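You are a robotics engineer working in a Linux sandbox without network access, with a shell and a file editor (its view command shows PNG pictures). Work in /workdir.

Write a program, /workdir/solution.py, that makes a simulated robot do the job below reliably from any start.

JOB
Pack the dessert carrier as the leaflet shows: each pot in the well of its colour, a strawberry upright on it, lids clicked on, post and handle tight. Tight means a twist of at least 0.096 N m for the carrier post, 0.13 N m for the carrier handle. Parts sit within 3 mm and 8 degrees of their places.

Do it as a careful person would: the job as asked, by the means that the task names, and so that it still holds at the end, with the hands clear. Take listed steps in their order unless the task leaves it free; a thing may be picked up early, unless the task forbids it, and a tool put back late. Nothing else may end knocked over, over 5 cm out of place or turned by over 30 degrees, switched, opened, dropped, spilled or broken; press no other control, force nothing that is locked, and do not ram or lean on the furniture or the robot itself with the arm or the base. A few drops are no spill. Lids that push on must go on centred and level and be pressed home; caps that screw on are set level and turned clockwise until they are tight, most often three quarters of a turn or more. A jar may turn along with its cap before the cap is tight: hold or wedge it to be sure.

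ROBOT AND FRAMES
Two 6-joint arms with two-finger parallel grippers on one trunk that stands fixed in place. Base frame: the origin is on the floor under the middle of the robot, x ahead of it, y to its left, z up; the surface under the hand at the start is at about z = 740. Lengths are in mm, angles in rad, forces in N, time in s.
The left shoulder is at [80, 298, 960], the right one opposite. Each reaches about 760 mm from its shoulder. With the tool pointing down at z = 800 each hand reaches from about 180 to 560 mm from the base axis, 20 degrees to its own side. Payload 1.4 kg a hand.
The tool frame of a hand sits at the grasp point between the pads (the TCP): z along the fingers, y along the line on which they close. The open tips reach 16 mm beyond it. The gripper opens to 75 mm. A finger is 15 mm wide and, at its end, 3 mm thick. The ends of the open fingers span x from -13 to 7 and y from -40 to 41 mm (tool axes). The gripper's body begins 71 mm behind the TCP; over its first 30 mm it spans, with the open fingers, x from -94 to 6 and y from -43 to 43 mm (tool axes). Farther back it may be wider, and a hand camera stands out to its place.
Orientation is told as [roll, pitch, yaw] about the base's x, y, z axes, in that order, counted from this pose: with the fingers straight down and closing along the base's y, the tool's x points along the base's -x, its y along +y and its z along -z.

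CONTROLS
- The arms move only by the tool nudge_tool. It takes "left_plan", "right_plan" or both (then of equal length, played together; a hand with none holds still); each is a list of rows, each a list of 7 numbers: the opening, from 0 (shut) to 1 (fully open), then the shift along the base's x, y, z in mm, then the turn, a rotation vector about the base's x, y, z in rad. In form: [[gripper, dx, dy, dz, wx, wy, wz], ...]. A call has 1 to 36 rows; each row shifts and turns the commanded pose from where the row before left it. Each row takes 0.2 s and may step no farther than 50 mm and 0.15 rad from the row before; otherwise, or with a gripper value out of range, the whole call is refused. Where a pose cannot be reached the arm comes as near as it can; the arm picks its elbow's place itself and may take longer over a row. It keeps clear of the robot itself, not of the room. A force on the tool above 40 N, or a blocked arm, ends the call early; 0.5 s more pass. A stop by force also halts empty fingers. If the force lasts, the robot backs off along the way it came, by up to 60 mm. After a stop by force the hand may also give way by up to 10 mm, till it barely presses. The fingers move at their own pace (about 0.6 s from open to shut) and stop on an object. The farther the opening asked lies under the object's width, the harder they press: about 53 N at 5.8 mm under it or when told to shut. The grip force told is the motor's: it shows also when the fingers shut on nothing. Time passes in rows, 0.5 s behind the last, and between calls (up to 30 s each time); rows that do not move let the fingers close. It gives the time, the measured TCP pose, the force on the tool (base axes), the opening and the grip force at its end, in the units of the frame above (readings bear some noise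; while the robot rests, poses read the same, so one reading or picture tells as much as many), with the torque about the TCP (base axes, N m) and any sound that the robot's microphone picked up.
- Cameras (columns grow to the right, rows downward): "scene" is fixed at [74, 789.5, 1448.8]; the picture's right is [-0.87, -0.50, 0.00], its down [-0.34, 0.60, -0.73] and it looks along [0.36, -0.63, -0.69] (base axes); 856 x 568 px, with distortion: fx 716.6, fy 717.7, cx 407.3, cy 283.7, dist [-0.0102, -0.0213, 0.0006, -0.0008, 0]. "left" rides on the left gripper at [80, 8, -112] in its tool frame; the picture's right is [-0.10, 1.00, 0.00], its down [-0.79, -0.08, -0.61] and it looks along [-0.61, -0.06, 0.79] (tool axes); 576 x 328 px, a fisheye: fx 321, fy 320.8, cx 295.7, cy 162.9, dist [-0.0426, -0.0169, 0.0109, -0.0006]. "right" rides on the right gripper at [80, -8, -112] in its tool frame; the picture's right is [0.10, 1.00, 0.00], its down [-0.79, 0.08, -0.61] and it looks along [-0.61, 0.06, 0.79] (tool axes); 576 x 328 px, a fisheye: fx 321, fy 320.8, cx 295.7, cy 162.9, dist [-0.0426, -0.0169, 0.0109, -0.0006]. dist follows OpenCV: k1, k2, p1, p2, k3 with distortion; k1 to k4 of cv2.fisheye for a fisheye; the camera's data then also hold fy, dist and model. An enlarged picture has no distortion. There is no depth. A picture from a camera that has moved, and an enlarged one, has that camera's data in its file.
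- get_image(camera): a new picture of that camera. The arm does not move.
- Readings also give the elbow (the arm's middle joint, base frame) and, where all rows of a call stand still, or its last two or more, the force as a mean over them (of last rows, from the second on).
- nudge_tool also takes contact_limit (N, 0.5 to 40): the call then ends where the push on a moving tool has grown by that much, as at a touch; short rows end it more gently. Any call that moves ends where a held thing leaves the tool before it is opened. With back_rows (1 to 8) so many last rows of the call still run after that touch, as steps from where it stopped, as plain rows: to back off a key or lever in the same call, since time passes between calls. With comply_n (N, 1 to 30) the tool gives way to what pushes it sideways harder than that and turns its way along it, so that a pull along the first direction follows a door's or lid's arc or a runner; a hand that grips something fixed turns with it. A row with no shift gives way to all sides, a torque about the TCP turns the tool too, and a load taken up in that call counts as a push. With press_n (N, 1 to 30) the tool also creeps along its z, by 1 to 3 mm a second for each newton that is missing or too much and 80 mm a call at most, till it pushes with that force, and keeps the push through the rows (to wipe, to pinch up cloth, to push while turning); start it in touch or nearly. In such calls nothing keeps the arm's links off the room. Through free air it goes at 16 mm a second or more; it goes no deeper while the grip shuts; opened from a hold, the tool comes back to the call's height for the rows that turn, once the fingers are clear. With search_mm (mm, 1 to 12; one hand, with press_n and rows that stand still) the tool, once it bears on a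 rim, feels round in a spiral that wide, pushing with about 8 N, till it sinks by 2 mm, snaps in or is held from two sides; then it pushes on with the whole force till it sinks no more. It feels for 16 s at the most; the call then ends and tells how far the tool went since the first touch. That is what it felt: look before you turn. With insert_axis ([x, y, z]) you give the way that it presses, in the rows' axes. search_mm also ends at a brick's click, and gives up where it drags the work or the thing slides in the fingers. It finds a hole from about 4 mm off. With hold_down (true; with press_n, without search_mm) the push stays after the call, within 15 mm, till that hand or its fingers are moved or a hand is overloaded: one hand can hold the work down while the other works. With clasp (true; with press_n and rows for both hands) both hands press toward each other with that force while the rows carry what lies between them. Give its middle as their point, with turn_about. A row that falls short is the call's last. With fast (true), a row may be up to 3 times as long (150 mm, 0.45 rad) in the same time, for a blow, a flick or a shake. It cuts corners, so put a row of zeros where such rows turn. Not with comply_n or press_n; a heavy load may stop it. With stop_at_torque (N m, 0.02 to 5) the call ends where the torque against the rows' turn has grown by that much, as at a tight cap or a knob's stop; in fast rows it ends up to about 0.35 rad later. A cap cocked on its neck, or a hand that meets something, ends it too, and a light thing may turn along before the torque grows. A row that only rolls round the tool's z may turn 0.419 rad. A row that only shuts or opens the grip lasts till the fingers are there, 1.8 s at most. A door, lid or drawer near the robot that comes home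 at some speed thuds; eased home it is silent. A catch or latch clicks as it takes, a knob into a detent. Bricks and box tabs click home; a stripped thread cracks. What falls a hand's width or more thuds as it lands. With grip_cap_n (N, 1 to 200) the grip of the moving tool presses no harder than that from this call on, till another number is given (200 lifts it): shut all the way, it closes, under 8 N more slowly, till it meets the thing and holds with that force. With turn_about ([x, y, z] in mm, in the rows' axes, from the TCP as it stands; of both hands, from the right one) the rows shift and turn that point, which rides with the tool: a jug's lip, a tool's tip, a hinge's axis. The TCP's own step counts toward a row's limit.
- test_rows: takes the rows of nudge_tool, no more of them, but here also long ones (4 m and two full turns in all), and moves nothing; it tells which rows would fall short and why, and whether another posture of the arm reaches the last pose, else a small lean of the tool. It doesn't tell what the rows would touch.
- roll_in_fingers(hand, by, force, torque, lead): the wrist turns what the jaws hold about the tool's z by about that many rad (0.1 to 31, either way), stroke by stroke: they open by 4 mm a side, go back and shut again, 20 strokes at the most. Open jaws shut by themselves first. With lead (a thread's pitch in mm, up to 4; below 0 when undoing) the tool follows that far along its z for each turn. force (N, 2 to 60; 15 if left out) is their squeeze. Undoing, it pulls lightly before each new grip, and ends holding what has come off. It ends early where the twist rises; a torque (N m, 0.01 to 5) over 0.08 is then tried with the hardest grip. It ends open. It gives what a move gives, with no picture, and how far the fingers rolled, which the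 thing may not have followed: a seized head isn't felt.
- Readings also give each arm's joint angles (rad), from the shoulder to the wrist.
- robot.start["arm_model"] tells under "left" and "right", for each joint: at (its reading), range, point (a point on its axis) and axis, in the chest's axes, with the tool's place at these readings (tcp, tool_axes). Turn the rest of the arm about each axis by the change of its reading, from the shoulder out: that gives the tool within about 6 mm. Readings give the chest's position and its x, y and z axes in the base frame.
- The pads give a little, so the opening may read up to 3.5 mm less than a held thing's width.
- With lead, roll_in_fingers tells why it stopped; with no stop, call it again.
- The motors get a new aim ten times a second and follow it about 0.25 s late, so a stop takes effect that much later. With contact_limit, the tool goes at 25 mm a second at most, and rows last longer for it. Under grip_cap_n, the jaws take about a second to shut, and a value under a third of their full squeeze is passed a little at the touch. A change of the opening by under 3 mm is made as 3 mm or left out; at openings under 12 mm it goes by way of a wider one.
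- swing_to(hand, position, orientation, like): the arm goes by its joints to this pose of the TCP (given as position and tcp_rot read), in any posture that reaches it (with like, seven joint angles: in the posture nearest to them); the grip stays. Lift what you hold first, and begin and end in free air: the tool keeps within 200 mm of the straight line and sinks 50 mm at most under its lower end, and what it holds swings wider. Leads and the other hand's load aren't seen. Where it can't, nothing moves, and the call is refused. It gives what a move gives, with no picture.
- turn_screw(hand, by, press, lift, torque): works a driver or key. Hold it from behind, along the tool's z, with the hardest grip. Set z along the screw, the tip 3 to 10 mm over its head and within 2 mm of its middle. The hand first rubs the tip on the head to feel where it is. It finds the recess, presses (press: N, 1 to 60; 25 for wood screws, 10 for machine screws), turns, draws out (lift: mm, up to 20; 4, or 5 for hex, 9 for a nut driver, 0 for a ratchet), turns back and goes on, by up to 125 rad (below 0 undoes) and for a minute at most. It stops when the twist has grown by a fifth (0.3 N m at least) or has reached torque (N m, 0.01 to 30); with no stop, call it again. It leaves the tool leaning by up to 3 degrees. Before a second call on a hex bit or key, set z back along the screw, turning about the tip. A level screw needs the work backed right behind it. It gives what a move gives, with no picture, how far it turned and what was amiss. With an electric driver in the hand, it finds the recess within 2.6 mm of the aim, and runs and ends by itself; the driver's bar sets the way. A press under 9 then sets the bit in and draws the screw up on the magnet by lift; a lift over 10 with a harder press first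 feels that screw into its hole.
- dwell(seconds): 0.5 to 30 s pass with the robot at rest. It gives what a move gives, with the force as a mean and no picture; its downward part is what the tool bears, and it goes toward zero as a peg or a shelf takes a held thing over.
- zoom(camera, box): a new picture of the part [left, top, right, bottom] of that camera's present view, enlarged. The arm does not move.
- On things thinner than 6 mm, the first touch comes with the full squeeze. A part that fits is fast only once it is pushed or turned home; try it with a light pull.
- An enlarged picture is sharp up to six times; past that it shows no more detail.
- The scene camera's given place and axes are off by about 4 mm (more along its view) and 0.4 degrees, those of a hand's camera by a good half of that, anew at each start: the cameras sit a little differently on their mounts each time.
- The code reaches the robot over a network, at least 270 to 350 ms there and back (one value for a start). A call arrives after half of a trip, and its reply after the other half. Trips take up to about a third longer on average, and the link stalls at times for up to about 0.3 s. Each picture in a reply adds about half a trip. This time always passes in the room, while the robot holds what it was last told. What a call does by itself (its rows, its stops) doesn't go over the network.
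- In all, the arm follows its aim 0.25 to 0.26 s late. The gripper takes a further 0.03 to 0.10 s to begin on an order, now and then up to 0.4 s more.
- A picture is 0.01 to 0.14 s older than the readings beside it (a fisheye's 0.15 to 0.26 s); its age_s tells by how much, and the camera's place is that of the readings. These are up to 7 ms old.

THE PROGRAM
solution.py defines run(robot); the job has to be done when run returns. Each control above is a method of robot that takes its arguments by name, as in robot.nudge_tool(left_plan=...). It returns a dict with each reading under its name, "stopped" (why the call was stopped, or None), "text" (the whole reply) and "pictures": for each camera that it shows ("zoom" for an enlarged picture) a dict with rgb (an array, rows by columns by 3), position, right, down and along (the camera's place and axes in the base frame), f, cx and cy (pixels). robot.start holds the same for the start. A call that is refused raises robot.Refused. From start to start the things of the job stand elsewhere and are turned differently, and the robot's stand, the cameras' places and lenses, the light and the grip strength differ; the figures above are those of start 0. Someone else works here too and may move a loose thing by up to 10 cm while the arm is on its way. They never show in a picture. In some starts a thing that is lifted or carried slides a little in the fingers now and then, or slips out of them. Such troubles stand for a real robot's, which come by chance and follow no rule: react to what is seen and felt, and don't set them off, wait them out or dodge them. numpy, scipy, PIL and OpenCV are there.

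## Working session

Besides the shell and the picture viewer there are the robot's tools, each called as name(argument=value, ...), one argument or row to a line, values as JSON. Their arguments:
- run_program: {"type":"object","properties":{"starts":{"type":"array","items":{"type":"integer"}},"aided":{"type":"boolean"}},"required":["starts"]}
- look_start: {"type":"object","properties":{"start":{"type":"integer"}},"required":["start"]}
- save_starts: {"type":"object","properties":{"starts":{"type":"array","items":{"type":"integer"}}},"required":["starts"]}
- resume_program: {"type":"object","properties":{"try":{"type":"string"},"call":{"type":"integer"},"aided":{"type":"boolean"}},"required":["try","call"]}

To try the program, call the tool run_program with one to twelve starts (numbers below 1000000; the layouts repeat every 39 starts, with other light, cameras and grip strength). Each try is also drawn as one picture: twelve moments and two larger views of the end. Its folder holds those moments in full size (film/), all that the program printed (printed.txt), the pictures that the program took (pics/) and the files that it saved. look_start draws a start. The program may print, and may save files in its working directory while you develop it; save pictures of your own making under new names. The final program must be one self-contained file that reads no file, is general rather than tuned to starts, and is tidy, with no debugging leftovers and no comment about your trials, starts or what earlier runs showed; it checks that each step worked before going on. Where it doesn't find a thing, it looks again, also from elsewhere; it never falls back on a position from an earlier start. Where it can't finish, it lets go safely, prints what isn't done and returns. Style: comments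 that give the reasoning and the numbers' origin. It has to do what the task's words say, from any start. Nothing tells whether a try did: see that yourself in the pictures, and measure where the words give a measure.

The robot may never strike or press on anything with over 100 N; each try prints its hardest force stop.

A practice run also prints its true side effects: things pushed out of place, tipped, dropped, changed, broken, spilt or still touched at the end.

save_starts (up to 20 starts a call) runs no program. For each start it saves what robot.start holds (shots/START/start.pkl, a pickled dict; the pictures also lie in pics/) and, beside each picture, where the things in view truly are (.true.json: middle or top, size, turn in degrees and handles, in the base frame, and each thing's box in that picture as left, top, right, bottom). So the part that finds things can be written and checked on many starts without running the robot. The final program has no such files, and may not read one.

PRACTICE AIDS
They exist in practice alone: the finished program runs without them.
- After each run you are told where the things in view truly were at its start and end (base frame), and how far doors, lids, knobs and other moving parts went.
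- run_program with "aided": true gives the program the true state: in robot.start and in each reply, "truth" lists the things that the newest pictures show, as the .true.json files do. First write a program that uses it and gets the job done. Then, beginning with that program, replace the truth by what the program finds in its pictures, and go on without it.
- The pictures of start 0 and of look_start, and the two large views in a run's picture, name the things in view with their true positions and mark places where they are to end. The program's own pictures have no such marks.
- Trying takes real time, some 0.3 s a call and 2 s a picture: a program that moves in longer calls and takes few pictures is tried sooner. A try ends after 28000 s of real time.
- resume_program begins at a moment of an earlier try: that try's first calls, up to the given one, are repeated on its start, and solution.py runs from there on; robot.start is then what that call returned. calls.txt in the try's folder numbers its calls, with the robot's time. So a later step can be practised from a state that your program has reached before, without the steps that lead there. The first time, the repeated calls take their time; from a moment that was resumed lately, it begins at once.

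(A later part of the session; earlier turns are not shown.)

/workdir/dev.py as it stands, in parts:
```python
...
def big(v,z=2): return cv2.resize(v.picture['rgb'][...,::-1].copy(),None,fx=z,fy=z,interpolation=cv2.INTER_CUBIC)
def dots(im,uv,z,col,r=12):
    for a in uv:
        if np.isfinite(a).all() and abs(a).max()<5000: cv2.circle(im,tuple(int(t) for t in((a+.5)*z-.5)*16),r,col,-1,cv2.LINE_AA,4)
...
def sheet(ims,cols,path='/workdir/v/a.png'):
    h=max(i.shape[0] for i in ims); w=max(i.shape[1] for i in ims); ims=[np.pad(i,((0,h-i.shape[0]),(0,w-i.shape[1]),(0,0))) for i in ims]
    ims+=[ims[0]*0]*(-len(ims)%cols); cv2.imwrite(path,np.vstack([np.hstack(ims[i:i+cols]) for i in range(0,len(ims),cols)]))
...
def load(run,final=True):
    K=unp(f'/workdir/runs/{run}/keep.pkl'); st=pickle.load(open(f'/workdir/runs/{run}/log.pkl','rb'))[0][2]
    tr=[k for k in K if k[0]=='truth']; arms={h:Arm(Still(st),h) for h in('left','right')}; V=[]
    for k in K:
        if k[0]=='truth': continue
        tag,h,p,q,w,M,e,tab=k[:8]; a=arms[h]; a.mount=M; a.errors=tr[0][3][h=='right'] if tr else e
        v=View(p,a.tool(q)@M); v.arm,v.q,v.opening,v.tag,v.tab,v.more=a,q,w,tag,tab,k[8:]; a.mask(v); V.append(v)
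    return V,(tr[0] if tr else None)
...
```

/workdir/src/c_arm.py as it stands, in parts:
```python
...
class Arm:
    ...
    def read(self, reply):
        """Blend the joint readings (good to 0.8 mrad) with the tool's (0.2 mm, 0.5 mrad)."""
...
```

```bash
cd /workdir && cat src/c_arm.py
```

```text
# ---------------------------------------------------------------------- arms

# Link lengths as robot.start["arm_model"] gives them, with all joints at zero.
SHOULDER_OUT, UPPER_ARM, FOREARM, ELBOW_KINK, WRIST = 20.0, 264.0, 252.24, 0.2402, 74.0
TCP_FROM_WRIST = np.array([44.0, 0.0, 166.3])
JOINTS = [0, 1, 3, 4, 5, 6]  # of the seven readings; the third is fixed
YAW, SHOULDER, ELBOW, PITCH, SWING, ROLL = range(6)
STIFFNESS = np.array([80.0, 80.0, 80.0, 10.0, 10.0, 10.0])  # N m/rad, from the sag under a known load
OPEN = 75.0

# The true hand is not where it is read. Its error is modelled by joint offsets, joint sag per N m
# and a shift and tilt of the arm's foot; these are their expected sizes.
ERROR_SPREAD = np.array([0.04] * 6 + [0.004, 0.004, 0.012, 0.012] + [3.0] * 3 + [0.012] * 3)

# A link trails its motor by the joint's play (rad; gravity takes it up in the loaded joints) and by a share
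# of the motor's own lag. Both are fitted to pairs of pictures of the base, taken after moves in opposite ways.
PLAY, GIVE = 1e-3 * np.array([3.0, 0.2, 0, 0.4, 0.7, 0.3]), 0.046

# Friction and play leave a link behind its command by (1, load, way, way * |load|) times these, in rad.
LAG_GUESS = 1e-3 * np.array([[0, 0, 9.3, 0], [0, 0, 10.6, 1.7], [2, 0, 11.5, 0], [0, 0, 11, 0], [0, 0, 11, 0], [0, 0, 9.7, 0]])
LAG_SPREAD = 1e-3 * np.array([[1, 1, 2, 1], [4, 0.6, 4, 0.5], [4, 0.6, 4, 0.5], [3, 3, 4, 3], [3, 3, 4, 3], [2, 1, 4, 1]])


class Trouble(Exception):
    """A step did not work."""


class OutOfReach(Trouble):
    """There is no way to take hold of a thing."""


def turns(axis, angles):
    return Rotation.from_rotvec(np.outer(np.ravel(angles), np.eye(3)[axis])).as_matrix().reshape(*np.shape(angles), 3, 3)


def finger(width, side):
    """The corners of a finger's tip, middle and root sections (x from, x to, thickness, z), from its silhouette."""
    sections = ((-4.6, 6.9, 2.9, 15.7), (-26, 6.5, 7.8, -10.5), (-46, 7, 22, -45), (-62, 7, 26, -50), (-66, 7, 26, -66))
    return np.array([[(x, side * (width / 2 + y), z) for x in (back, front) for y in (0.15, thick)]
                     for back, front, thick, z in sections])


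def hand_screens(width):
    """What the hand hides from its own camera."""
    pieces = [Body(np.vstack(finger(width, side)[k:k + n]), ("black", "grey"), count=40)
              for side in (1, -1) for k, n in ((0, 2), (1, 2), (2, 3))]
    return pieces + [Body(rounded_box((51, 56, 20), 1, (-42, 0, -81)), None)]


class Arm:
    """One arm: its kinematics, its calibration and moves that make up for joint friction."""

    def __init__(self, robot, name):
        self.robot, self.name, self.side = robot, name, 1 if name == "right" else -1
        model = robot.start["arm_model"][name]
        self.stops = np.array(model["range"])[JOINTS] + [0.005, -0.005]
        self.limits = self.stops + [0.035, -0.035]
        self.limits[ELBOW, 0] = 0.55  # short of the straight arm, where small steps need great joint moves
        self.root = np.array([*model["point"][0][:2], robot.start["chest position"][2]])
        self.errors, self.sightings = np.zeros(len(ERROR_SPREAD)), []
        self.lags, self.lag_model = [[] for _ in JOINTS], LAG_GUESS.copy()
        self.snapped, self.way, self.bias = False, np.zeros(6), np.zeros(6)
        self.q = self.command = np.array(robot.start[name + "_joint angles"])[JOINTS]
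        self.read(robot.start)
        self.aimed = self.forward(self.motors)  # the robot's commanded pose
        self.opening, self.table, self.held, self.parked = min(self.width, OPEN), None, None, False
        self.mount = inv(self.forward(self.q)) @ camera_pose(robot.start["pictures"][name])

    # -- kinematics

    def forward(self, q):
        """The tool's pose for joint angles, as the robot reckons it."""
        q = np.moveaxis(np.asarray(q, float), -1, 0)
        upper, fore, pitch = q[1], q[1] + q[2] - ELBOW_KINK, q[1] + q[2] + q[3]
        out = SHOULDER_OUT + UPPER_ARM * np.sin(upper) + FOREARM * np.sin(fore) + WRIST * np.sin(pitch)
        up = UPPER_ARM * np.cos(upper) + FOREARM * np.cos(fore) + WRIST * np.cos(pitch)
        yaw = self.side * q[0]
        frame = np.zeros((*np.shape(out), 4, 4))
        frame[..., :3, :3] = (turns(2, yaw) @ turns(1, pitch) @ turns(0, self.side * (q[4] - np.pi / 2))
                              @ turns(2, self.side * q[5]))
        wrist = self.root + np.stack([out * np.cos(yaw), out * np.sin(yaw), up], -1)
        frame[..., :3, 3], frame[..., 3, 3] = wrist + frame[..., :3, :3] @ TCP_FROM_WRIST, 1
        return frame

    def wrist_angles(self, yaw, axes):
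        local = turns(2, -yaw) @ axes
        return (np.arctan2(-local[..., 0, 2], -local[..., 2, 2]) + np.pi,
                np.pi / 2 - self.side * np.arcsin(local[..., 1, 2].clip(-1, 1)),
                self.side * np.arctan2(local[..., 1, 0], local[..., 1, 1]))

    def backward(self, frame):
        x, y, z = np.moveaxis(frame[..., :3, 3] - frame[..., :3, :3] @ TCP_FROM_WRIST - self.root, -1, 0)
        yaw = np.arctan2(y, x)
        pitch, swing, roll = self.wrist_angles(yaw, frame[..., :3, :3])
        out, up = np.hypot(x, y) - SHOULDER_OUT - WRIST * np.sin(pitch), z - WRIST * np.cos(pitch)
        bend = np.arccos(np.clip((out ** 2 + up ** 2 - UPPER_ARM ** 2 - FOREARM ** 2) / (2 * UPPER_ARM * FOREARM), -1, 1))
        upper = np.arctan2(out, up) - np.arctan2(FOREARM * np.sin(bend), UPPER_ARM + FOREARM * np.cos(bend))
        return np.stack([self.side * yaw, upper, bend + ELBOW_KINK, pitch - upper - bend - ELBOW_KINK, swing, roll], -1)

    @staticmethod
    def loads(q):
        """Rough gravity torques (N m) on the joints, for links of about a kilogram each."""
        q = np.moveaxis(np.asarray(q, float), -1, 0)
        pitch = q[1] + q[2] + q[3]
        hand = np.sin(pitch) * (1.0 + 0.6 * np.sin(q[4]))
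        elbow = 5.2 * np.sin(q[1] + q[2] - ELBOW_KINK) + hand
        return np.stack([0 * hand, 8.5 * np.sin(q[1]) + elbow, elbow, hand, 0.6 * np.cos(pitch) * np.cos(q[4]), 0 * hand], -1)

    def bends(self, q, errors):
        return errors[:6] + self.loads(q) * np.r_[0, errors[6:10], 0]

    def foot(self, errors):
        return nudged(pose(self.root), errors[10:]) @ pose(-self.root)

    def tool(self, q=None, errors=None):
        """Where the tool truly is."""
        q, errors = self.q if q is None else q, self.errors if errors is None else errors
        return self.foot(errors) @ self.forward(q + self.bends(q, errors))

    def solve(self, frame):
        """The joint readings at which the tool truly is at frame."""
        true = self.backward(inv(self.foot(self.errors)) @ frame)
        return true - self.bends(true - self.bends(true, self.errors), self.errors)

    def room(self, q):
        """How far the joints are from their limits; negative where a pose is out of reach."""
        return np.minimum(q - self.limits[:, 0], self.limits[:, 1] - q).min(-1)

    def slopes(self, q, point=(0, 0, 0), model=None):
        """Shift of a point of the tool, and the tool's turn, per rad of each joint."""
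        frames = (model or self.tool)(q + 1e-5 * np.vstack([np.zeros(6), np.eye(6)])) @ pose(point)
        return np.stack([gap(frame, frames[0]) for frame in frames[1:]], 1) / 1e-5

    # -- readings and rows

    def read(self, reply):
        """Blend the joint readings (good to 0.8 mrad) with the tool's (0.2 mm, 0.5 mrad)."""
        q = np.array(reply[self.name + "_joint angles"])[JOINTS]
        frame = pose(reply[self.name + "_position"],
                     Rotation.from_euler("xyz", reply[self.name + "_tcp_rot"]).as_matrix() @ DOWN_AXES)
        weight = np.array([4e-3] * 3 + [1.6] * 3)
        slopes = self.slopes(q, model=self.forward) * weight[:, None]
        q = q + np.linalg.solve(slopes.T @ slopes + np.eye(6), slopes.T @ (gap(frame, self.forward(q)) * weight))
        self.motors = q - GIVE * (self.command - q).clip(-0.06, 0.06)
        self.q = self.q.clip(self.motors - PLAY, self.motors + PLAY)
        self.width, self.squeeze = reply[self.name + "_width"], reply[self.name + "_gripper_force"]
        self.force = np.array(reply.get(self.name + "_mean force", reply[self.name + "_force"]))
        self.torque = np.array(reply[self.name + "_torque"])
        self.reply, self.snapped = reply, self.snapped or "snap" in str(reply.get("heard"))

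    def send(self, commands, still=2, **options):
        """Command a series of joint angles, one to a row; False if the robot stopped early."""
        # Rows are steps, so a pose that the robot can't take would leave all the later ones astray.
        path = np.vstack([self.command, commands])
        if self.room(path).min() < min(self.room(self.command), 0) - 0.1 or abs(np.diff(path, axis=0)).max() > 0.8:
            raise Trouble(f"the {self.name} arm can't go that way")
        commands, rows = np.clip(commands, *self.stops.T), []
        for frame in self.forward(commands):
            step = gap(frame, self.aimed)
            for parts in range(int(max(norm(step[:3]) / 49.5, norm(step[3:]) / 0.149)) + 1, 0, -1):
                # The robot rounds each shift to 0.1 mm, which adds up over many rows unless the rest is carried on.
                step = gap(frame, self.aimed) / parts
                rows.append(np.r_[step[:3].round(1), step[3:].round(4)])
                self.aimed = nudged(self.aimed, rows[-1])
        rows = [[self.opening / OPEN, *map(float, row)] for row in rows + [np.zeros(6)] * still]
        self.command = commands[-1]
        for first in range(0, len(rows), 36):
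            self.read(self.robot.nudge_tool(**{self.name + "_plan": rows[first:first + 36]}, **options))
            if self.reply["stopped"] or "short by" in self.reply["text"]:
                self.resync()
                return False
        return True

    def resync(self):
        """After a stop the robot's commanded pose is unknown: give it a known one, where the arm is."""
        reply = self.reply
        self.command, self.way, self.bias = self.q.copy(), np.zeros(6), np.zeros(6)
        frame = self.aimed = self.forward(self.q)
        angles = Rotation.from_matrix(frame[:3, :3] @ DOWN_AXES).as_euler("xyz")
        try:
            self.read(self.robot.swing_to(hand=self.name, position=frame[:3, 3].tolist(), orientation=angles.tolist(),
                                          like=list(reply[self.name + "_joint angles"])))
        except self.robot.Refused:
            pass
        self.reply = reply

    # -- friction

    def lag_terms(self, q, way):
        load = self.loads(q)
        return np.stack([np.ones(6), load, way, way * abs(load)], -1)

    def lag(self, q, way):
        return (self.lag_terms(q, way) * self.lag_model).sum(1)

    def learn_lag(self, moved):
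        """Refit the friction of the joints that have just slid to rest in free air."""
        terms = self.lag_terms(self.q, self.way)
        for k in np.flatnonzero(moved):
            lag = self.command[k] - self.q[k]
            if abs(lag - terms[k] @ self.lag_model[k]) < 0.025:
                self.lags[k] = self.lags[k][-40:] + [np.r_[terms[k] * LAG_SPREAD[k], lag - terms[k] @ LAG_GUESS[k]]]
                data = np.array(self.lags[k]) / 0.003
                change = np.linalg.solve(data[:, :4].T @ data[:, :4] + np.eye(4), data[:, :4].T @ data[:, 4])
                self.lag_model[k] = LAG_GUESS[k] + change * LAG_SPREAD[k]

    def follow(self, path, free=True, extra=0.0, **options):
        """Go through joint angles, each joint's command leading it by its friction, plus `extra`."""
        commands, reached, slid, bias = [], self.q.copy(), np.zeros(6), self.bias
        for q, more in zip(path, np.broadcast_to(extra, np.shape(path))):
            moves = abs(q - reached) > 5e-4
            way = np.where(moves, np.sign(q - reached), self.way)
            slid = np.where(way == self.way, slid, 0) + abs(q - reached) * moves
            # A joint that goes on the way it came keeps, for a while, the lag that it was seen to have.
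            bias = np.where(way == self.way, bias, 0) * np.exp(-abs(q - reached) / 0.3)
            self.way, reached = way, np.where(moves, q, reached)
            # A joint that is to stay is commanded to the middle of its friction, where it sticks best.
            commands.append(reached + self.lag(reached, way * (slid > 0)) + bias * (slid > 0) + more)
        before = self.q
        done = self.send(np.array(commands), **options)
        self.bias = bias * done
        if done:  # each link has been dragged along from where its joint last turned back
            self.q = (reached - self.way * slid).clip(self.motors - PLAY, self.motors + PLAY)
        if done and free:
            self.learn_lag(slid > 0.012)
            seen = (self.command - self.q - self.lag(self.q, self.way)).clip(-0.02, 0.02)
            # Half of a slid joint's lag beyond the model is chance; that of a stuck joint is all real.
            stuck = abs(self.q - before) < 0.0015
            self.bias = np.where(slid > 0, np.where(stuck, np.where(seen * self.way > 0, seen, bias), (seen + bias) / 2), bias)
        return done

    def glide(self, *legs, speed=46.0, **options):
        """Follow lines of joint angles at up to `speed` mm a row, easing in and out of each."""
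        steps = [self.q]
        for leg in legs:
            path = np.vstack([steps[-1], leg])
            frames = self.forward(path)
            turn = Rotation.from_matrix(frames[1:, :3, :3] @ frames[:-1, :3, :3].transpose(0, 2, 1)).magnitude()
            rows = np.r_[0, np.cumsum(np.maximum(norm(np.diff(frames[:, :3, 3], axis=0)) / speed, turn / 0.135) + 1e-9)]
            count = np.arange(int(rows[-1]) + 3 if rows[-1] > 0.01 else 1)
            marks = np.cumsum(np.minimum(np.minimum((count + 1) / 2, (len(count) - count) ** 1.5 / 6), 1))
            steps += list(np.stack([np.interp(marks * rows[-1] / marks[-1], rows, angle) for angle in path.T], 1))
        return self.follow(np.array(steps[1:]), **options)

    # -- moves

    def line(self, start, end):
        """Joint angles along a straight line between two poses of the tool."""
        step = gap(end, start)
        shares = np.linspace(0, 1, int(max(norm(step[:3]) / 8, norm(step[3:]) / 0.05)) + 2)[1:]
        return self.solve(np.array([nudged(start, share * step) for share in shares]))

    def sweep(self, start, end):
        """Joint angles from one posture to another, with the hand kept level in between."""
        shares = np.linspace(0, 1, int(abs(end - start).max() / 0.04) + 2)[1:, None]
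        path = start + shares * (end - start)
        axes = self.forward(path)[:, :3, :3]
        up = np.einsum("nij,nj->ni", axes, (1 - shares) * self.forward(start)[2, :3] + shares * axes[-1, 2])
        axes = Rotation.from_rotvec(np.cross(up / norm(up)[:, None], UP)).as_matrix() @ axes
        pitch, swing, roll = self.wrist_angles(self.side * path[:, YAW], axes)
        path[:, PITCH:] = np.c_[pitch - path[:, SHOULDER] - path[:, ELBOW], swing, roll]
        return path.clip(*(self.limits + [-0.03, 0.03]).T)

    def above(self, frame, height):
        """The pose raised to a height, and drawn in or pushed out until it is within reach."""
        if height <= frame[2, 3]:
            return frame
        out = (frame[:3, 3] - self.root) * [1, 1, 0]
        shifts = [UP * (height - frame[2, 3]) * rise + out / norm(out) * reach
                  for rise in (1, 0.7, 0.4) for reach in sorted(range(-160, 100, 10), key=abs)]
        frames = np.array([shifted(frame, shift) for shift in shifts] + [frame])
        return frames[np.argmax(np.r_[self.room(self.solve(frames))[:-1] > 0, True])]

    def nearest(self, target, point=(0, 0, 0), tilt=0.02, height=0.3):
        """Joint angles that bring a point of the tool to its place at the target pose, moving few joints.

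        The wrist's joints stop more exactly than the great ones, so they do the work as long as the
        tool's attitude stays within `tilt` and the point's height within `height`.
        """
        goal, weight = target @ pose(point), np.array([1, 1, 0.3 / height, 5, 5, 5])
        for joints in ([PITCH, SWING], [PITCH, SWING, ROLL], [SHOULDER, PITCH, SWING], [SHOULDER, PITCH, SWING, ROLL],
                       [YAW, SHOULDER, PITCH, SWING, ROLL], [SHOULDER, ELBOW, PITCH, SWING, ROLL]):
            q = self.q.copy()
            for _ in range(3):
                miss = gap(goal, self.tool(q) @ pose(point))
                q[joints] += np.linalg.lstsq(self.slopes(q, point)[:, joints] * weight[:, None], miss * weight, rcond=None)[0]
            miss = gap(goal, self.tool(q) @ pose(point))
            if (norm(miss[:2]) < 0.3 and abs(miss[2]) < height and norm(miss[3:5]) < tilt and abs(miss[5]) < 0.04
                    and self.room(q) > -0.03):
                return q
        return self.solve(target)

    def settle(self, target, point=(0, 0, 0), within=0.8, tilt=0.02, height=2.5, tries=4):
        """Correct the pose until the point is within so many mm of its place; gives the remaining miss."""
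        for left in range(tries, -1, -1):
            miss = gap(target @ pose(point), self.tool() @ pose(point))
            if left == 0 or (norm(miss[:2]) < within and abs(miss[2]) < height + 0.5 and norm(miss[3:5]) < 1.3 * tilt
                             and abs(miss[5]) < 0.06):
                return miss
            self.glide([self.nearest(target, point, tilt, height)], speed=8)

    def dipped(self, point, height):
        """The joint angles at which the shoulder alone has brought a point of the tool to a height."""
        q = self.q.copy()
        for _ in range(3):
            q[SHOULDER] += (height - apply(self.tool(q), point)[2]) / self.slopes(q, point)[2, SHOULDER]
        return q

    def aim(self, point, goal, within):
        """Steer with the wrist until the shoulder alone will bring a point of the tool down onto a goal.

        Every joint that slides stops a millimetre or so off, so the last move is left to a single one.
        """
        for left in range(6, -1, -1):
            low = self.dipped(point, goal[2])
            miss, slopes = (goal - apply(self.tool(low), point))[:2], self.slopes(low, point)
            say("aim", miss)  # DEV
            if norm(miss) < within * (1.5 if left < 3 else 1) or not left:
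                return
            wrist = slopes[:, [PITCH, SWING]]
            step = np.linalg.solve((wrist - np.outer(slopes[:, SHOULDER], wrist[2] / slopes[2, SHOULDER]))[:2], miss)
            q = self.q.copy()
            q[[PITCH, SWING]] += step * (abs(step) > 0.35 * abs(step).max())
            self.follow([q])

    def dip(self, point, height, force=0.0):
        """Bring a point of the tool to a height with the shoulder alone, or press with a force short of it."""
        q = self.dipped(point, height)
        path = np.linspace(self.q, q, 4)[1:]
        return self.follow(path, not force, np.outer([0, 0.5, 1], self.push(q, force, point)))

    def sunk(self, point, goal):
        """Joint angles that take a point of the tool down to a goal; the wrist steers, so no great joint turns back."""
        q = self.q.copy()
        for _ in range(3):
            miss, slopes = goal - apply(self.tool(q), point), self.slopes(q, point)
            q += np.linalg.solve(slopes, [0, 0, miss[2], 0, 0, 0]) * [0, 1, 1, 1, 0, 0]
            q[[PITCH, SWING]] += np.linalg.solve(slopes[:2, [PITCH, SWING]], miss[:2])
        return q

    def push(self, q, force, point):
        """What to add to a command so that a point of the tool presses down with a force."""
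        return -self.slopes(q, point)[2] / 1000 * force / STIFFNESS

    def grip(self, opening, force=200.0):
        """Move the fingers, pressing with no more than `force`."""
        self.opening = float(np.clip(opening, 0, OPEN))
        self.send([self.command], still=0, grip_cap_n=force)
        for _ in range(6):
            before = self.width
            if abs(self.width - self.opening) < 2:
                break
            self.send([self.command], still=0)
            if abs(self.width - before) < 0.5 and self.squeeze > 0.3 * min(force, 10):
                break

    def rest(self):
        """Take the friction's lead out of the command, so that nothing pulls on what the hand touches."""
        return self.follow([self.q], free=False, still=0)

    # -- the camera

    def look(self):
        picture = self.robot.get_image(camera=self.name)["pictures"][self.name]
        view = View(picture, self.tool() @ self.mount)
        view.arm, view.q, view.opening = self, self.q.copy(), self.width
        self.mask(view)
        self.table = view.classify(self.table).table
        return view

    def mask(self, view):
        view.hidden[:] = 0
        for body in hand_screens(view.opening):
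            outline = view.pixels(apply(inv(self.mount), body.outline(self.mount[:3, 3])[0]))
            cv2.fillPoly(view.hidden, [np.rint(outline).astype(np.int32)], 1)
        view.hidden = cv2.dilate(view.hidden, np.ones((7, 7), np.uint8))

    def calibrate_mount(self, views):
        """Find where the camera sits on the hand from the outline of the open fingers."""
        screens = hand_screens(OPEN)
        edges, rest = [screens[k] for k in (0, 1, 3, 4)], Body(rounded_box((60, 80, 25), 1, (-50, 0, -67)), None)
        for view in views:
            view.hidden[:] = 0
        fit = Fit(lambda x: [(view, inv(nudged(self.mount, x)), edges, edges + [rest]) for view in views],
                  [2.5] * 3 + [0.003] * 3, (12, 6, 3, 2))
        if fit.support > 0.5:
            self.mount = nudged(self.mount, fit.x)
        for view in views:
            self.mask(view)


def camera_pose(picture):
    return pose(picture["position"],
                Rotation.from_matrix(np.array([picture["right"], picture["down"], picture["along"]]).T).as_matrix())
```

```bash
cd /workdir && ls runs | tail -12; cat seg.sh lg.sh; cat dev.py | head -80; cat tr.py
```

```text
029_start30
029_start38
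030_start1
030_start11
030_start14
030_start16
030_start18
030_start21
030_start34
030_start4
030_start5
030_start7
#!/bin/sh
# seg.sh run from to [width]
awk -v a=$2 -v b=$3 '$1>=a && $1<=b' runs/$1/dev.txt | grep -vE "^[0-9]* (travel|aim)" | sed 's/  */ /g; s/\[ /[/g; s/ \]/]/g' | awk '{k=$1" "$2; if(k!=p||$2!="base")print; p=k}' | cut -c1-${4:-130}
#!/bin/sh
# lg.sh run pattern [width]
grep -E "$2" runs/$1/dev.txt | sed 's/  */ /g; s/\[ /[/g; s/ \]/]/g' | cut -c1-${3:-150}
import glob,pickle,time,json,os,sys
exec(''.join(open(f).read() for f in sorted(glob.glob('/workdir/src/*.py'))))
np.set_printoptions(linewidth=200,suppress=True,precision=2)
COL=dict(table=(170,140,110),white=(255,255,255),black=(0,0,0),grey=(110,110,110),yellow=(0,255,255),pink=(200,150,255),purple=(200,0,160),brown=(20,60,120),red=(0,0,255),blue=(255,60,0),wood=(90,170,210),green=(80,200,80),floor=(0,120,255))
def classimg(v): return sum(v.classes[k][...,None]*np.array(c) /255 for k,c in COL.items()).astype(np.uint8)
def big(v,z=2): return cv2.resize(v.picture['rgb'][...,::-1].copy(),None,fx=z,fy=z,interpolation=cv2.INTER_CUBIC)
def dots(im,uv,z,col,r=12):
    for a in uv:
        if np.isfinite(a).all() and abs(a).max()<5000: cv2.circle(im,tuple(int(t) for t in((a+.5)*z-.5)*16),r,col,-1,cv2.LINE_AA,4)
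def draw(f,z=2,k=0,im=None):
    v,fr=f.place(f.x)[k][:2]; im=big(v,z) if im is None else im
    for i,P,uv,n,c in f.seen:
        if i==k: dots(im,uv,z,(0,0,255),14); dots(im,v.pixels(apply(fr,P)),z,(0,255,0))
    return im
def sheet(ims,cols,path='/workdir/v/a.png'):
    h=max(i.shape[0] for i in ims); w=max(i.shape[1] for i in ims); ims=[np.pad(i,((0,h-i.shape[0]),(0,w-i.shape[1]),(0,0))) for i in ims]
    ims+=[ims[0]*0]*(-len(ims)%cols); cv2.imwrite(path,np.vstack([np.hstack(ims[i:i+cols]) for i in range(0,len(ims),cols)]))
class Still:
    class Refused(Exception): pass
    def __init__(s,st): s.start=st
    def get_image(s,camera): return s.start
def start(s): return pickle.load(open(f'/workdir/shots/{s}/start.pkl','rb'))
DEG=np.array([1,1,1,57.3,57.3,57.3])
def unp(p):
    f=open(p,'rb'); K=[]
    while True:
        try: K.append(pickle.load(f))
        except Exception: return K[0] if K and isinstance(K[0],list) else K
def load(run,final=True):
    K=unp(f'/workdir/runs/{run}/keep.pkl'); st=pickle.load(open(f'/workdir/runs/{run}/log.pkl','rb'))[0][2]
    tr=[k for k in K if k[0]=='truth']; arms={h:Arm(Still(st),h) for h in('left','right')}; V=[]
    for k in K:
        if k[0]=='truth': continue
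        tag,h,p,q,w,M,e,tab=k[:8]; a=arms[h]; a.mount=M; a.errors=tr[0][3][h=='right'] if tr else e
        v=View(p,a.tool(q)@M); v.arm,v.q,v.opening,v.tag,v.tab,v.more=a,q,w,tag,tab,k[8:]; a.mask(v); V.append(v)
    return V,(tr[0] if tr else None)
def crop(v,P,r=70,z=3,im=None):
    u=v.project(np.array(P)).astype(int); im=big(v,z) if im is None else im; im=np.pad(im,((r*z*2,)*2,(r*z*2,)*2,(0,0))); u=u.clip(0,[575,327])
    return im[(u[1]+r)*z:(u[1]+3*r)*z,(u[0]+r)*z:(u[0]+3*r)*z]
def tagxy(v): return eval(v.tag[v.tag.index('['):])

def history(run,name):
    L=pickle.load(open(f'/workdir/runs/{run}/log.pkl','rb')); a=Arm(Still(L[0][2]),name); C=a.forward(a.q); H=[]
    for i,(n,k,r) in enumerate(L):
        if n=='swing_to' and k['hand']==name: C=pose(k['position'],Rotation.from_euler('xyz',k['orientation']).as_matrix()@DOWN_AXES)
        if n=='nudge_tool' and name+'_plan' in k:
            rows=[]
            for row in k[name+'_plan']: C=nudged(C,np.array(row[1:])); rows.append(a.backward(C))
            a.read(r); H.append((i,np.array(rows),a.q.copy(),a.width,a.force,a.torque))
    return a,H
def world(run,n):
    g=dict(globals()); L=pickle.load(open(f'/workdir/runs/{run}/log.pkl','rb'))
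    KK=[BASE,POST,PACK,*POTS.values(),BERRY,LID,DISC,LAID_HANDLE,HANDLE]+[k for k in list(globals().values()) if isinstance(k,Kind)]
    class U(pickle.Unpickler):
        def persistent_load(s,p): return {'tilted':lambda:tilted(KK[p[1]],p[2]),'robot':lambda:Still(L[0][2]),'kind':lambda:KK[p[1]],'cls':lambda:globals()[p[1]],'none':lambda:None}[p[0]]()
    return U(open(f'/workdir/runs/{run}/ck_{n}.pkl','rb')).load()
def say(*a): pass
def keep(*a): pass
def show(W): print([(t.kind.name[:4],*map(int,t.frame[:3,3]),t.trust) for t in W.sighted])
import pickle,numpy as np
def truths(run):
    L=pickle.load(open(f'/workdir/runs/{run}/log.pkl','rb'))
    return [(i,r['truth']) for i,(n,k,r) in enumerate(L) if r.get('truth')],L
if __name__=='__main__':
    import sys
    T,L=truths(sys.argv[1]); a,b=int(sys.argv[3]),int(sys.argv[4]); last={}
    for i,t in T:
        if a<=i<=b:
            for o in t:
                if sys.argv[2] in o['name']:
                    k=(o['name'],tuple(np.round(o['centre'])),o.get('tilt'))
                    if k not in last: last[k]=1; print(i,o['name'],o['centre'],o.get('yaw'),o.get('tilt'))
```

```bash
cd /workdir && ./seg.sh 030_start5 945 1130 150 | head -90
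```

```text
948 grip handle 20.1 37.7 -0.2 [-0.54 -0.02 -0.16 0.05 -0.04 -0.11]
949 put 1.9 0
951 held handle 1.0 23 [-0.3 -0.1 -0.15 0. -0.47 -0.09] 0
951 base 0.48 133 [0.83 0.89 -0.05 -0.3 0.03 0.67] [0.78 0.53 0.62 0.3 0.33 0.39]
957 dip [0. 0.] [-0.37 0.44 5.6 0.61 0.66 -0.] [-0.92 0.68 3.45]
958 lower [-0.23 0.12 5.56 0.48 0.56 0.02] [0.79 -0.07 10.57]
960 turn 130 True [-1.88 -2.31 -0.54 -0.51 -0.96 -129.84] [-2.19 0.09 3.02] [0.03 0.02 0.02] 20.1 [0.03, 0.02, 0.02] [-12.73 46.17 -8.7 21.75 2.5 -15.
961 pull 4.7 5.5 [3.26 -2.21 -2.04]
964 CKPT put the handle on 2124.9
964 plan handle [440.94 56.01 864.3] 3.6 1 0.55 18
967 base 0.68 41 [-1.58 1.17 1.04 -0.02 -0. -0.03] [0.79 1.98 1.3 0.4 0.42 1.7]
967 hover handle [-1.58 1.17 0. 0. 0. -0.03]
969 near 0.91 48 [0.24 1.15 3.42 0.02 -0.01 0.39]
974 grip handle 19.4 32.3 0.3 [-0.46 -1.38 -0.58 -0.2 0.32 0.06]
975 STOPPED nudge_tool stopped in row 24 (right hand): the torque grew by the amount asked; the commanded pose is now the measured one
976 turn 90 False [4.57 -3.17 0.45 0.03 -0.21 -45.49] [-0.9 -0.6 0.1] [0.31 -0.06 -0.01] 19.4 [0.36, -0.08, -0.06] [0. -2.35 3.25 -2.47 -4.17 -2.84]
979 plan handle [439.36 57.18 864.3] 2.6 0 0.4 18
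982 base 0.89 47 [0.08 -1.57 1.12 -0.03 -0.02 0.03] [0.88 0.68 0.62 0.4 0.43 1.67]
982 hover handle [0.08 -1.57 0. 0. 0. 0.03]
984 near 0.81 35 [2.7 1.56 2.79 -0.01 0.02 0.13]
991 grip handle 19.4 36.6 0.0 [-0.82 -0.34 0.45 -0.37 -0.2 1.23]
993 turn 130 True [-2.67 -4.11 -0.35 -0.82 0.78 -131.78] [-4.22 0.73 2.48] [0.04 -0.25 0.02] 19.4 [0.04, -0.25, 0.02] [-14.61 13.4 33.31 -24.21 -0.54 
996 plan handle [439.44 55.61 864.3] 3.5 1 0.55 0
999 base 0.48 27 [0.14 1.29 0.73 -0.02 0.01 0.] [1.01 1.87 1.42 0.41 0.41 1.71]
999 TROUBLE the carrier base is not where it was
1029 base 0.84 31 [1.54 -0.68 0.77 0.06 -0.02 -0.58] [2.35 1.32 2.54 0.42 0.44 1.06]
1029 plan handle [438.6 56.54 864.3] 3.5 1 0.55 0
1031 base 0.45 25 [0.74 1. 0.84 -0. 0.02 0.] [1.11 2.32 1.71 0.43 0.43 1.71]
1031 TROUBLE the carrier base is not where it was
1061 base 0.69 29 [1.56 -2.15 1.06 0.1 -0.03 -0.69] [2.37 1.37 2.5 0.43 0.44 1.04]
1061 plan handle [438.84 56.43 864.3] 3.5 1 0.55 0
1063 base 0.48 29 [0.55 0.94 0.46 -0.01 0.01 -0.28] [0.93 1.62 1.21 0.42 0.42 1.55]
1063 TROUBLE the carrier base is not where it was
1093 base 0.81 35 [2.67 -1.97 1.53 0.08 -0.01 -0.67] [2.35 1.24 2.48 0.43 0.44 1.06]
1093 plan handle [439.4 56. 864.3] 3.5 1 0.55 0
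1095 base 0.84 48 [-0.58 0.12 1.47 -0.01 -0.06 -0.08] [0.6 1.26 0.76 0.41 0.38 1.69]
1095 hover handle [-0.58 0.12 0. 0. 0. -0.08]
1097 near 1.0 52 [0.38 1.54 3.57 0.01 -0.01 -1.43]
1101 grip handle 20.5 33.0 0.5 [-0.61 0.93 1.43 0.05 -0.13 0.]
1103 turn 90 True [2.69 -3.14 -0.7 -0.24 -0.4 -90.2] [-1.34 -3.08 2.21] [0.05 0. 0.03] 20.5 [0.05, 0.0, 0.03] [16.3 43.33 -5.63 31.09 -7.59 15.6]
1106 plan handle [438.82 56.12 864.3] 3.4 0 0.4 0
1109 base 0.8 51 [0.11 -0.24 1.76 -0.03 -0.01 0.18] [1.09 0.58 0.75 0.4 0.43 1.57]
1109 hover handle [0.11 -0.24 0. 0. 0. 0.18]
1111 near 0.81 35 [3.02 -0.71 2.05 0. 0.02 -0.77]
1117 grip handle 20.1 32.0 -0.3 [-0.21 0.12 -0.55 0.36 -0.54 1.49]
1119 turn 80 True [-2.34 -1.33 0.1 0.09 1.22 -80.9] [-3.64 0.97 3.15] [0.07 -0.13 0.05] 20.1 [0.07, -0.13, 0.05] [-9.99 10.94 36.76 -22.61 -8.7 9.72]
1122 plan handle [438.93 55.88 864.3] 3.3 1 0.55 18
1125 base 0.41 24 [0.39 1.03 0.8 -0. -0.01 0.] [1.1 2.37 1.77 0.43 0.44 1.71]
1125 TROUBLE the carrier base is not where it was
```

```bash
cd /workdir && cat > t_c1.py <<'E'
exec(open('dev.py').read())
V,tr=load('030_start5')
B=[v for v in V if v.tag.startswith('base') or 'base' in v.tag]
print(len(B),[v.tag for v in B[-3:]])
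ims=[]
for v in B[-1:]+[b for b in B if b.more[1] and b.more[1][-1][0]=='handle'][:3]:
    im=big(v,1.5)
    for i,P,uv,n,c in v.more[-1]: dots(im,uv,1.5,(0,0,255),24)
    ims.append(im)
sheet(ims,2)
E
python3 t_c1.py
```

```text
209 ['1155 base', '1155 base', '1157 base']
```

View /workdir/v/a.png

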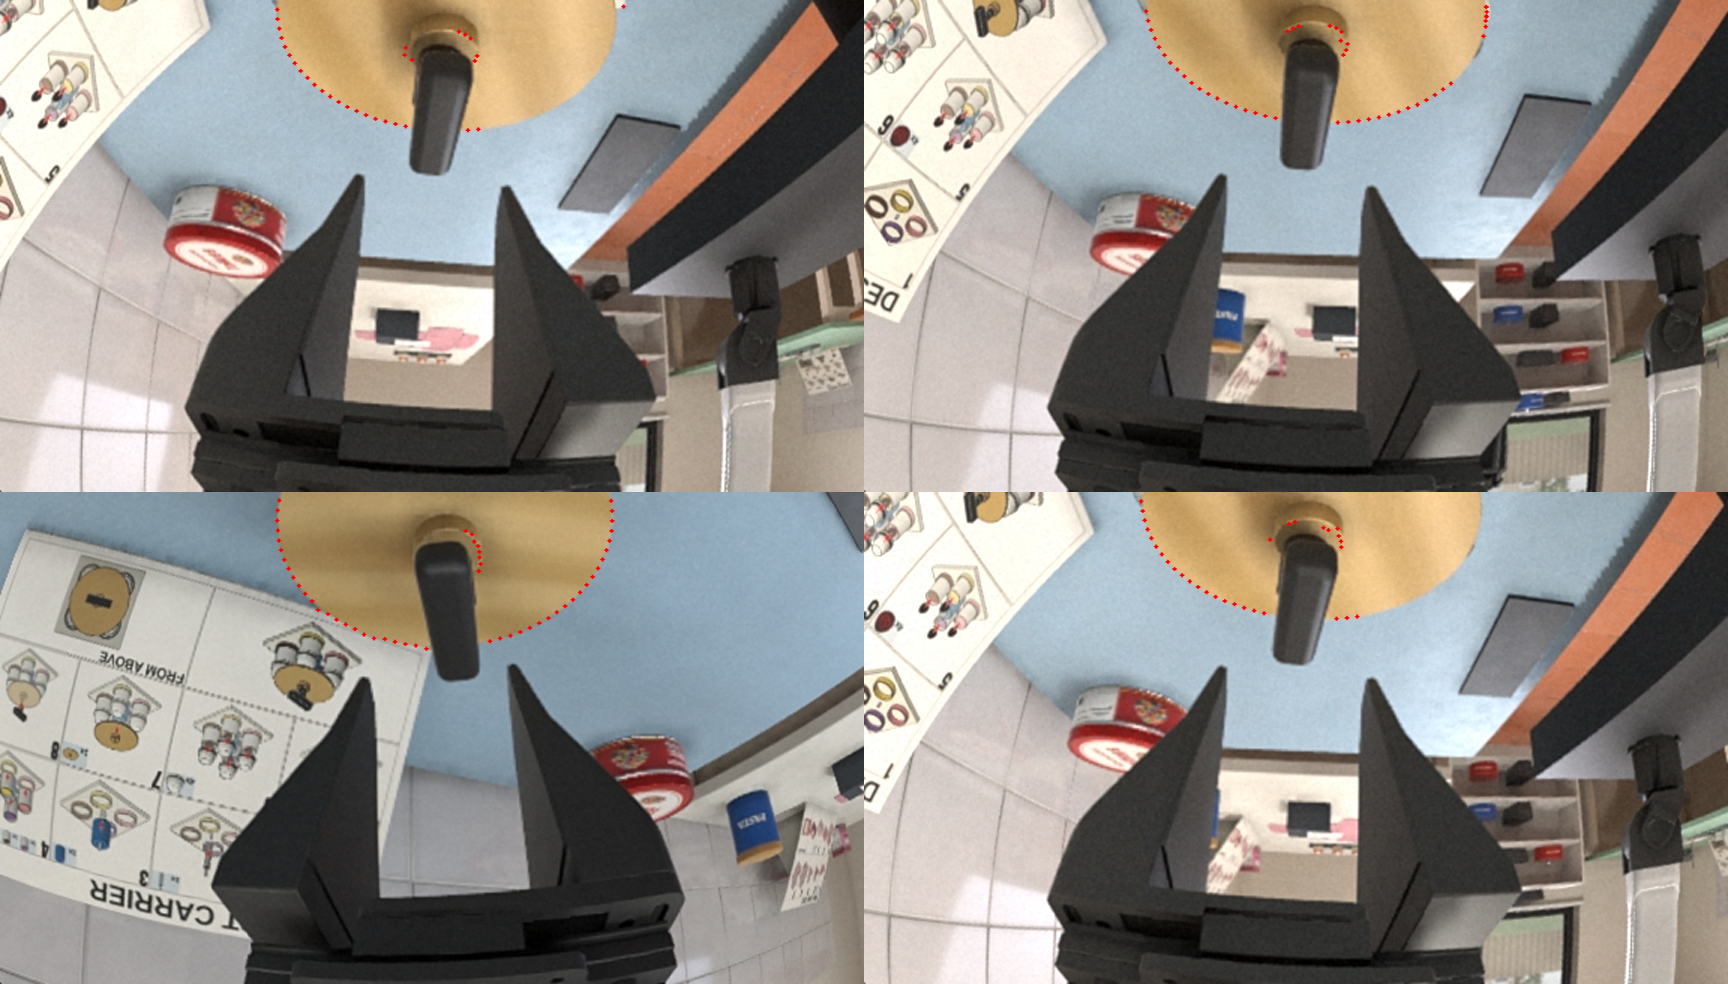

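```bash
cd /workdir && grep -h anyway runs/0{28,29,30}_*/dev.txt | grep -v strawberry | sed 's/  */ /g; s/\[ /[/g' | cut -c1-150 | head -50; echo; ./seg.sh 030_start34 60 200 140 | grep -vE "cal |base " | head -50
```

```text
344 anyway brown pot [396. 324. 775.] (np.float64(0.65), 73, array([0.01, -0.01, -1. ]), array([393.64, 319.25, 740. ]), 36, -99)
352 anyway brown pot [404. 320. 775.] (np.float64(0.47), 85, array([-0.01, 0.01, 1. ]), array([394.34, 319.43, 740. ]), 27, -15)
567 anyway lid [328. -384. 748.] (np.float64(0.68), 140, array([0. , -0.01, 1. ]), array([329.91, -385.37, 740. ]), 74, -99)
650 anyway lid [444. -400. 775.] (np.float64(0.78), 217, array([0.02, -0. , -1. ]), array([442.64, -400.96, 740. ]), 127, -99)
675 anyway lid [432. -396. 775.] (np.float64(0.68), 155, array([-0. , 0.95, -0.32]), array([431.88, -399.52, 740. ]), 85, -99)
135 anyway post [684. -252. 757.] (np.float64(0.63), 156, array([-0.07, 1. , 0.03]), array([676.06, -241.42, 740. ]), 77, -99)
141 anyway post [680. -244. 757.] (np.float64(0.69), 169, array([-0.14, 0.98, 0.11]), array([673.13, -241.15, 740. ]), 79, -99)
147 anyway post [680. -244. 757.] (np.float64(0.63), 155, array([-0.09, 0.99, 0.04]), array([675.11, -241.07, 740. ]), 72, -99)
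153 anyway post [680. -244. 757.] (np.float64(0.67), 166, array([-0.15, 0.98, 0.11]), array([673.39, -241.12, 740. ]), 76, -99)
159 anyway post [680. -244. 757.] (np.float64(0.68), 167, array([-0.13, 0.99, 0.1 ]), array([673.85, -241.71, 740. ]), 81, -99)
165 anyway post [680. -244. 757.] (np.float64(0.68), 167, array([-0.15, 0.98, 0.12]), array([673.37, -241.76, 740. ]), 81, -99)

62 plan post [412.5 -438.11 748.04] 0.6 1 0.26 33
65 unspotted 0.44 33
71 stray post 0.6 [680. -244. 757.]
71 stray post 0.28 [192. -184. 748.]
71 stray post 0.22 [668. -124. 748.]
71 stray post 0.12 [696. -656. 757.]
77 plan post [412.25 -437.54 748.14] 0.6 1 0.26 33
79 unspotted 0.37 28
85 stray post 0.56 [680. -244. 757.]
85 stray post 0.28 [192. -184. 748.]
85 stray post 0.23 [668. -124. 748.]
85 stray post 0.13 [696. -656. 757.]
91 plan post [412.03 -437.68 748.25] 0.6 1 0.26 33
93 unspotted 0.43 32
99 stray post 0.58 [680. -244. 757.]
99 stray post 0.28 [192. -184. 748.]
99 stray post 0.23 [668. -124. 748.]
99 stray post 0.12 [696. -656. 757.]
128 stray post 0.48 [680. -244. 757.]
128 stray post 0.4 [668. 104. 757.]
128 stray post 0.33 [608. 16. 820.]
128 stray post 0.31 [668. -108. 757.]
135 stray post 0.48 [688. 124. 748.]
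135 stray post 0.46 [684. -252. 757.]
135 stray post 0.25 [668. -104. 757.]
135 stray post 0.25 [616. 48. 811.]
135 anyway post [684. -252. 757.] (np.float64(0.63), 156, array([-0.07, 1. , 0.03]), array([676.06, -241.42, 740.]), 77, -99)
141 stray post 0.48 [668. 104. 757.]
141 stray post 0.44 [680. -244. 757.]
141 stray post 0.26 [616. -16. 820.]
141 stray post 0.25 [668. -104. 757.]
141 anyway post [680. -244. 757.] (np.float64(0.69), 169, array([-0.14, 0.98, 0.11]), array([673.13, -241.15, 740.]), 79, -99)
147 stray post 0.49 [688. 124. 748.]
147 stray post 0.45 [680. -244. 757.]
147 stray post 0.25 [668. -104. 757.]
147 stray post 0.25 [628. 40. 802.]
147 anyway post [680. -244. 757.] (np.float64(0.63), 155, array([-0.09, 0.99, 0.04]), array([675.11, -241.07, 740.]), 72, -99)
153 stray post 0.47 [668. 104. 757.]
153 stray post 0.44 [680. -244. 757.]
153 stray post 0.26 [616. -16. 820.]
153 stray post 0.25 [668. -104. 757.]
153 anyway post [680. -244. 757.] (np.float64(0.67), 166, array([-0.15, 0.98, 0.11]), array([673.39, -241.12, 740.]), 76, -99)
159 stray post 0.47 [688. 124. 748.]
159 stray post 0.45 [680. -244. 757.]
159 stray post 0.25 [612. -16. 820.]
159 stray post 0.24 [668. -108. 757.]
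159 anyway post [680. -244. 757.] (np.float64(0.68), 167, array([-0.13, 0.99, 0.1]), array([673.85, -241.71, 740.]), 81, -99)
165 stray post 0.48 [688. 124. 748.]
165 stray post 0.45 [680. -244. 757.]
165 stray post 0.25 [668. -104. 757.]
```

```bash
cd /workdir && python3 tr.py 030_start34 post 0 260 | head; ./seg.sh 030_start34 166 260 140 | grep -vE "cal |base |stray" | head -20; cat > t_c2.py <<'E'
exec(open('dev.py').read())
V,tr=load('030_start34')
B=[v for v in V if 'hover post' in v.tag or 'inspect post' in v.tag]
print([v.tag for v in B[:20]])
H=[v for v in B if 'hover' in v.tag]; I=[v for v in B if 'inspect' in v.tag]
sheet([big(v,1.4) for v in H[:1]+H[3:4]+I[:2]+I[9:11]],2)
E
python3 t_c2.py
```

```text
0 carrier post [416.0, -438.0, 808.0] -74.0 0
195 plan post [401.34 -430.56 748.02] 0.6 1 0.26 34
197 unspotted 0.25 19
209 plan post [412.59 -437.98 748.1] 0.6 1 0.26 33
211 unspotted 0.39 29
223 plan post [412.22 -437.84 748.14] 0.6 1 0.26 33
225 unspotted 0.48 36
237 plan post [412.47 -438.21 748.1] 0.6 1 0.26 33
239 unspotted 0.47 35
255 plan post [403.58 -431.89 748.12] 0.6 1 0.26 34
257 unspotted 0.37 28
['65 hover post', '67 inspect post', '69 inspect post', '71 inspect post', '79 hover post', '81 inspect post', '83 inspect post', '85 inspect post', '93 hover post', '95 inspect post', '97 inspect post', '99 inspect post', '131 inspect post', '133 inspect post', '135 inspect post', '137 inspect post', '139 inspect post', '141 inspect post', '143 inspect post', '145 inspect post']
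```

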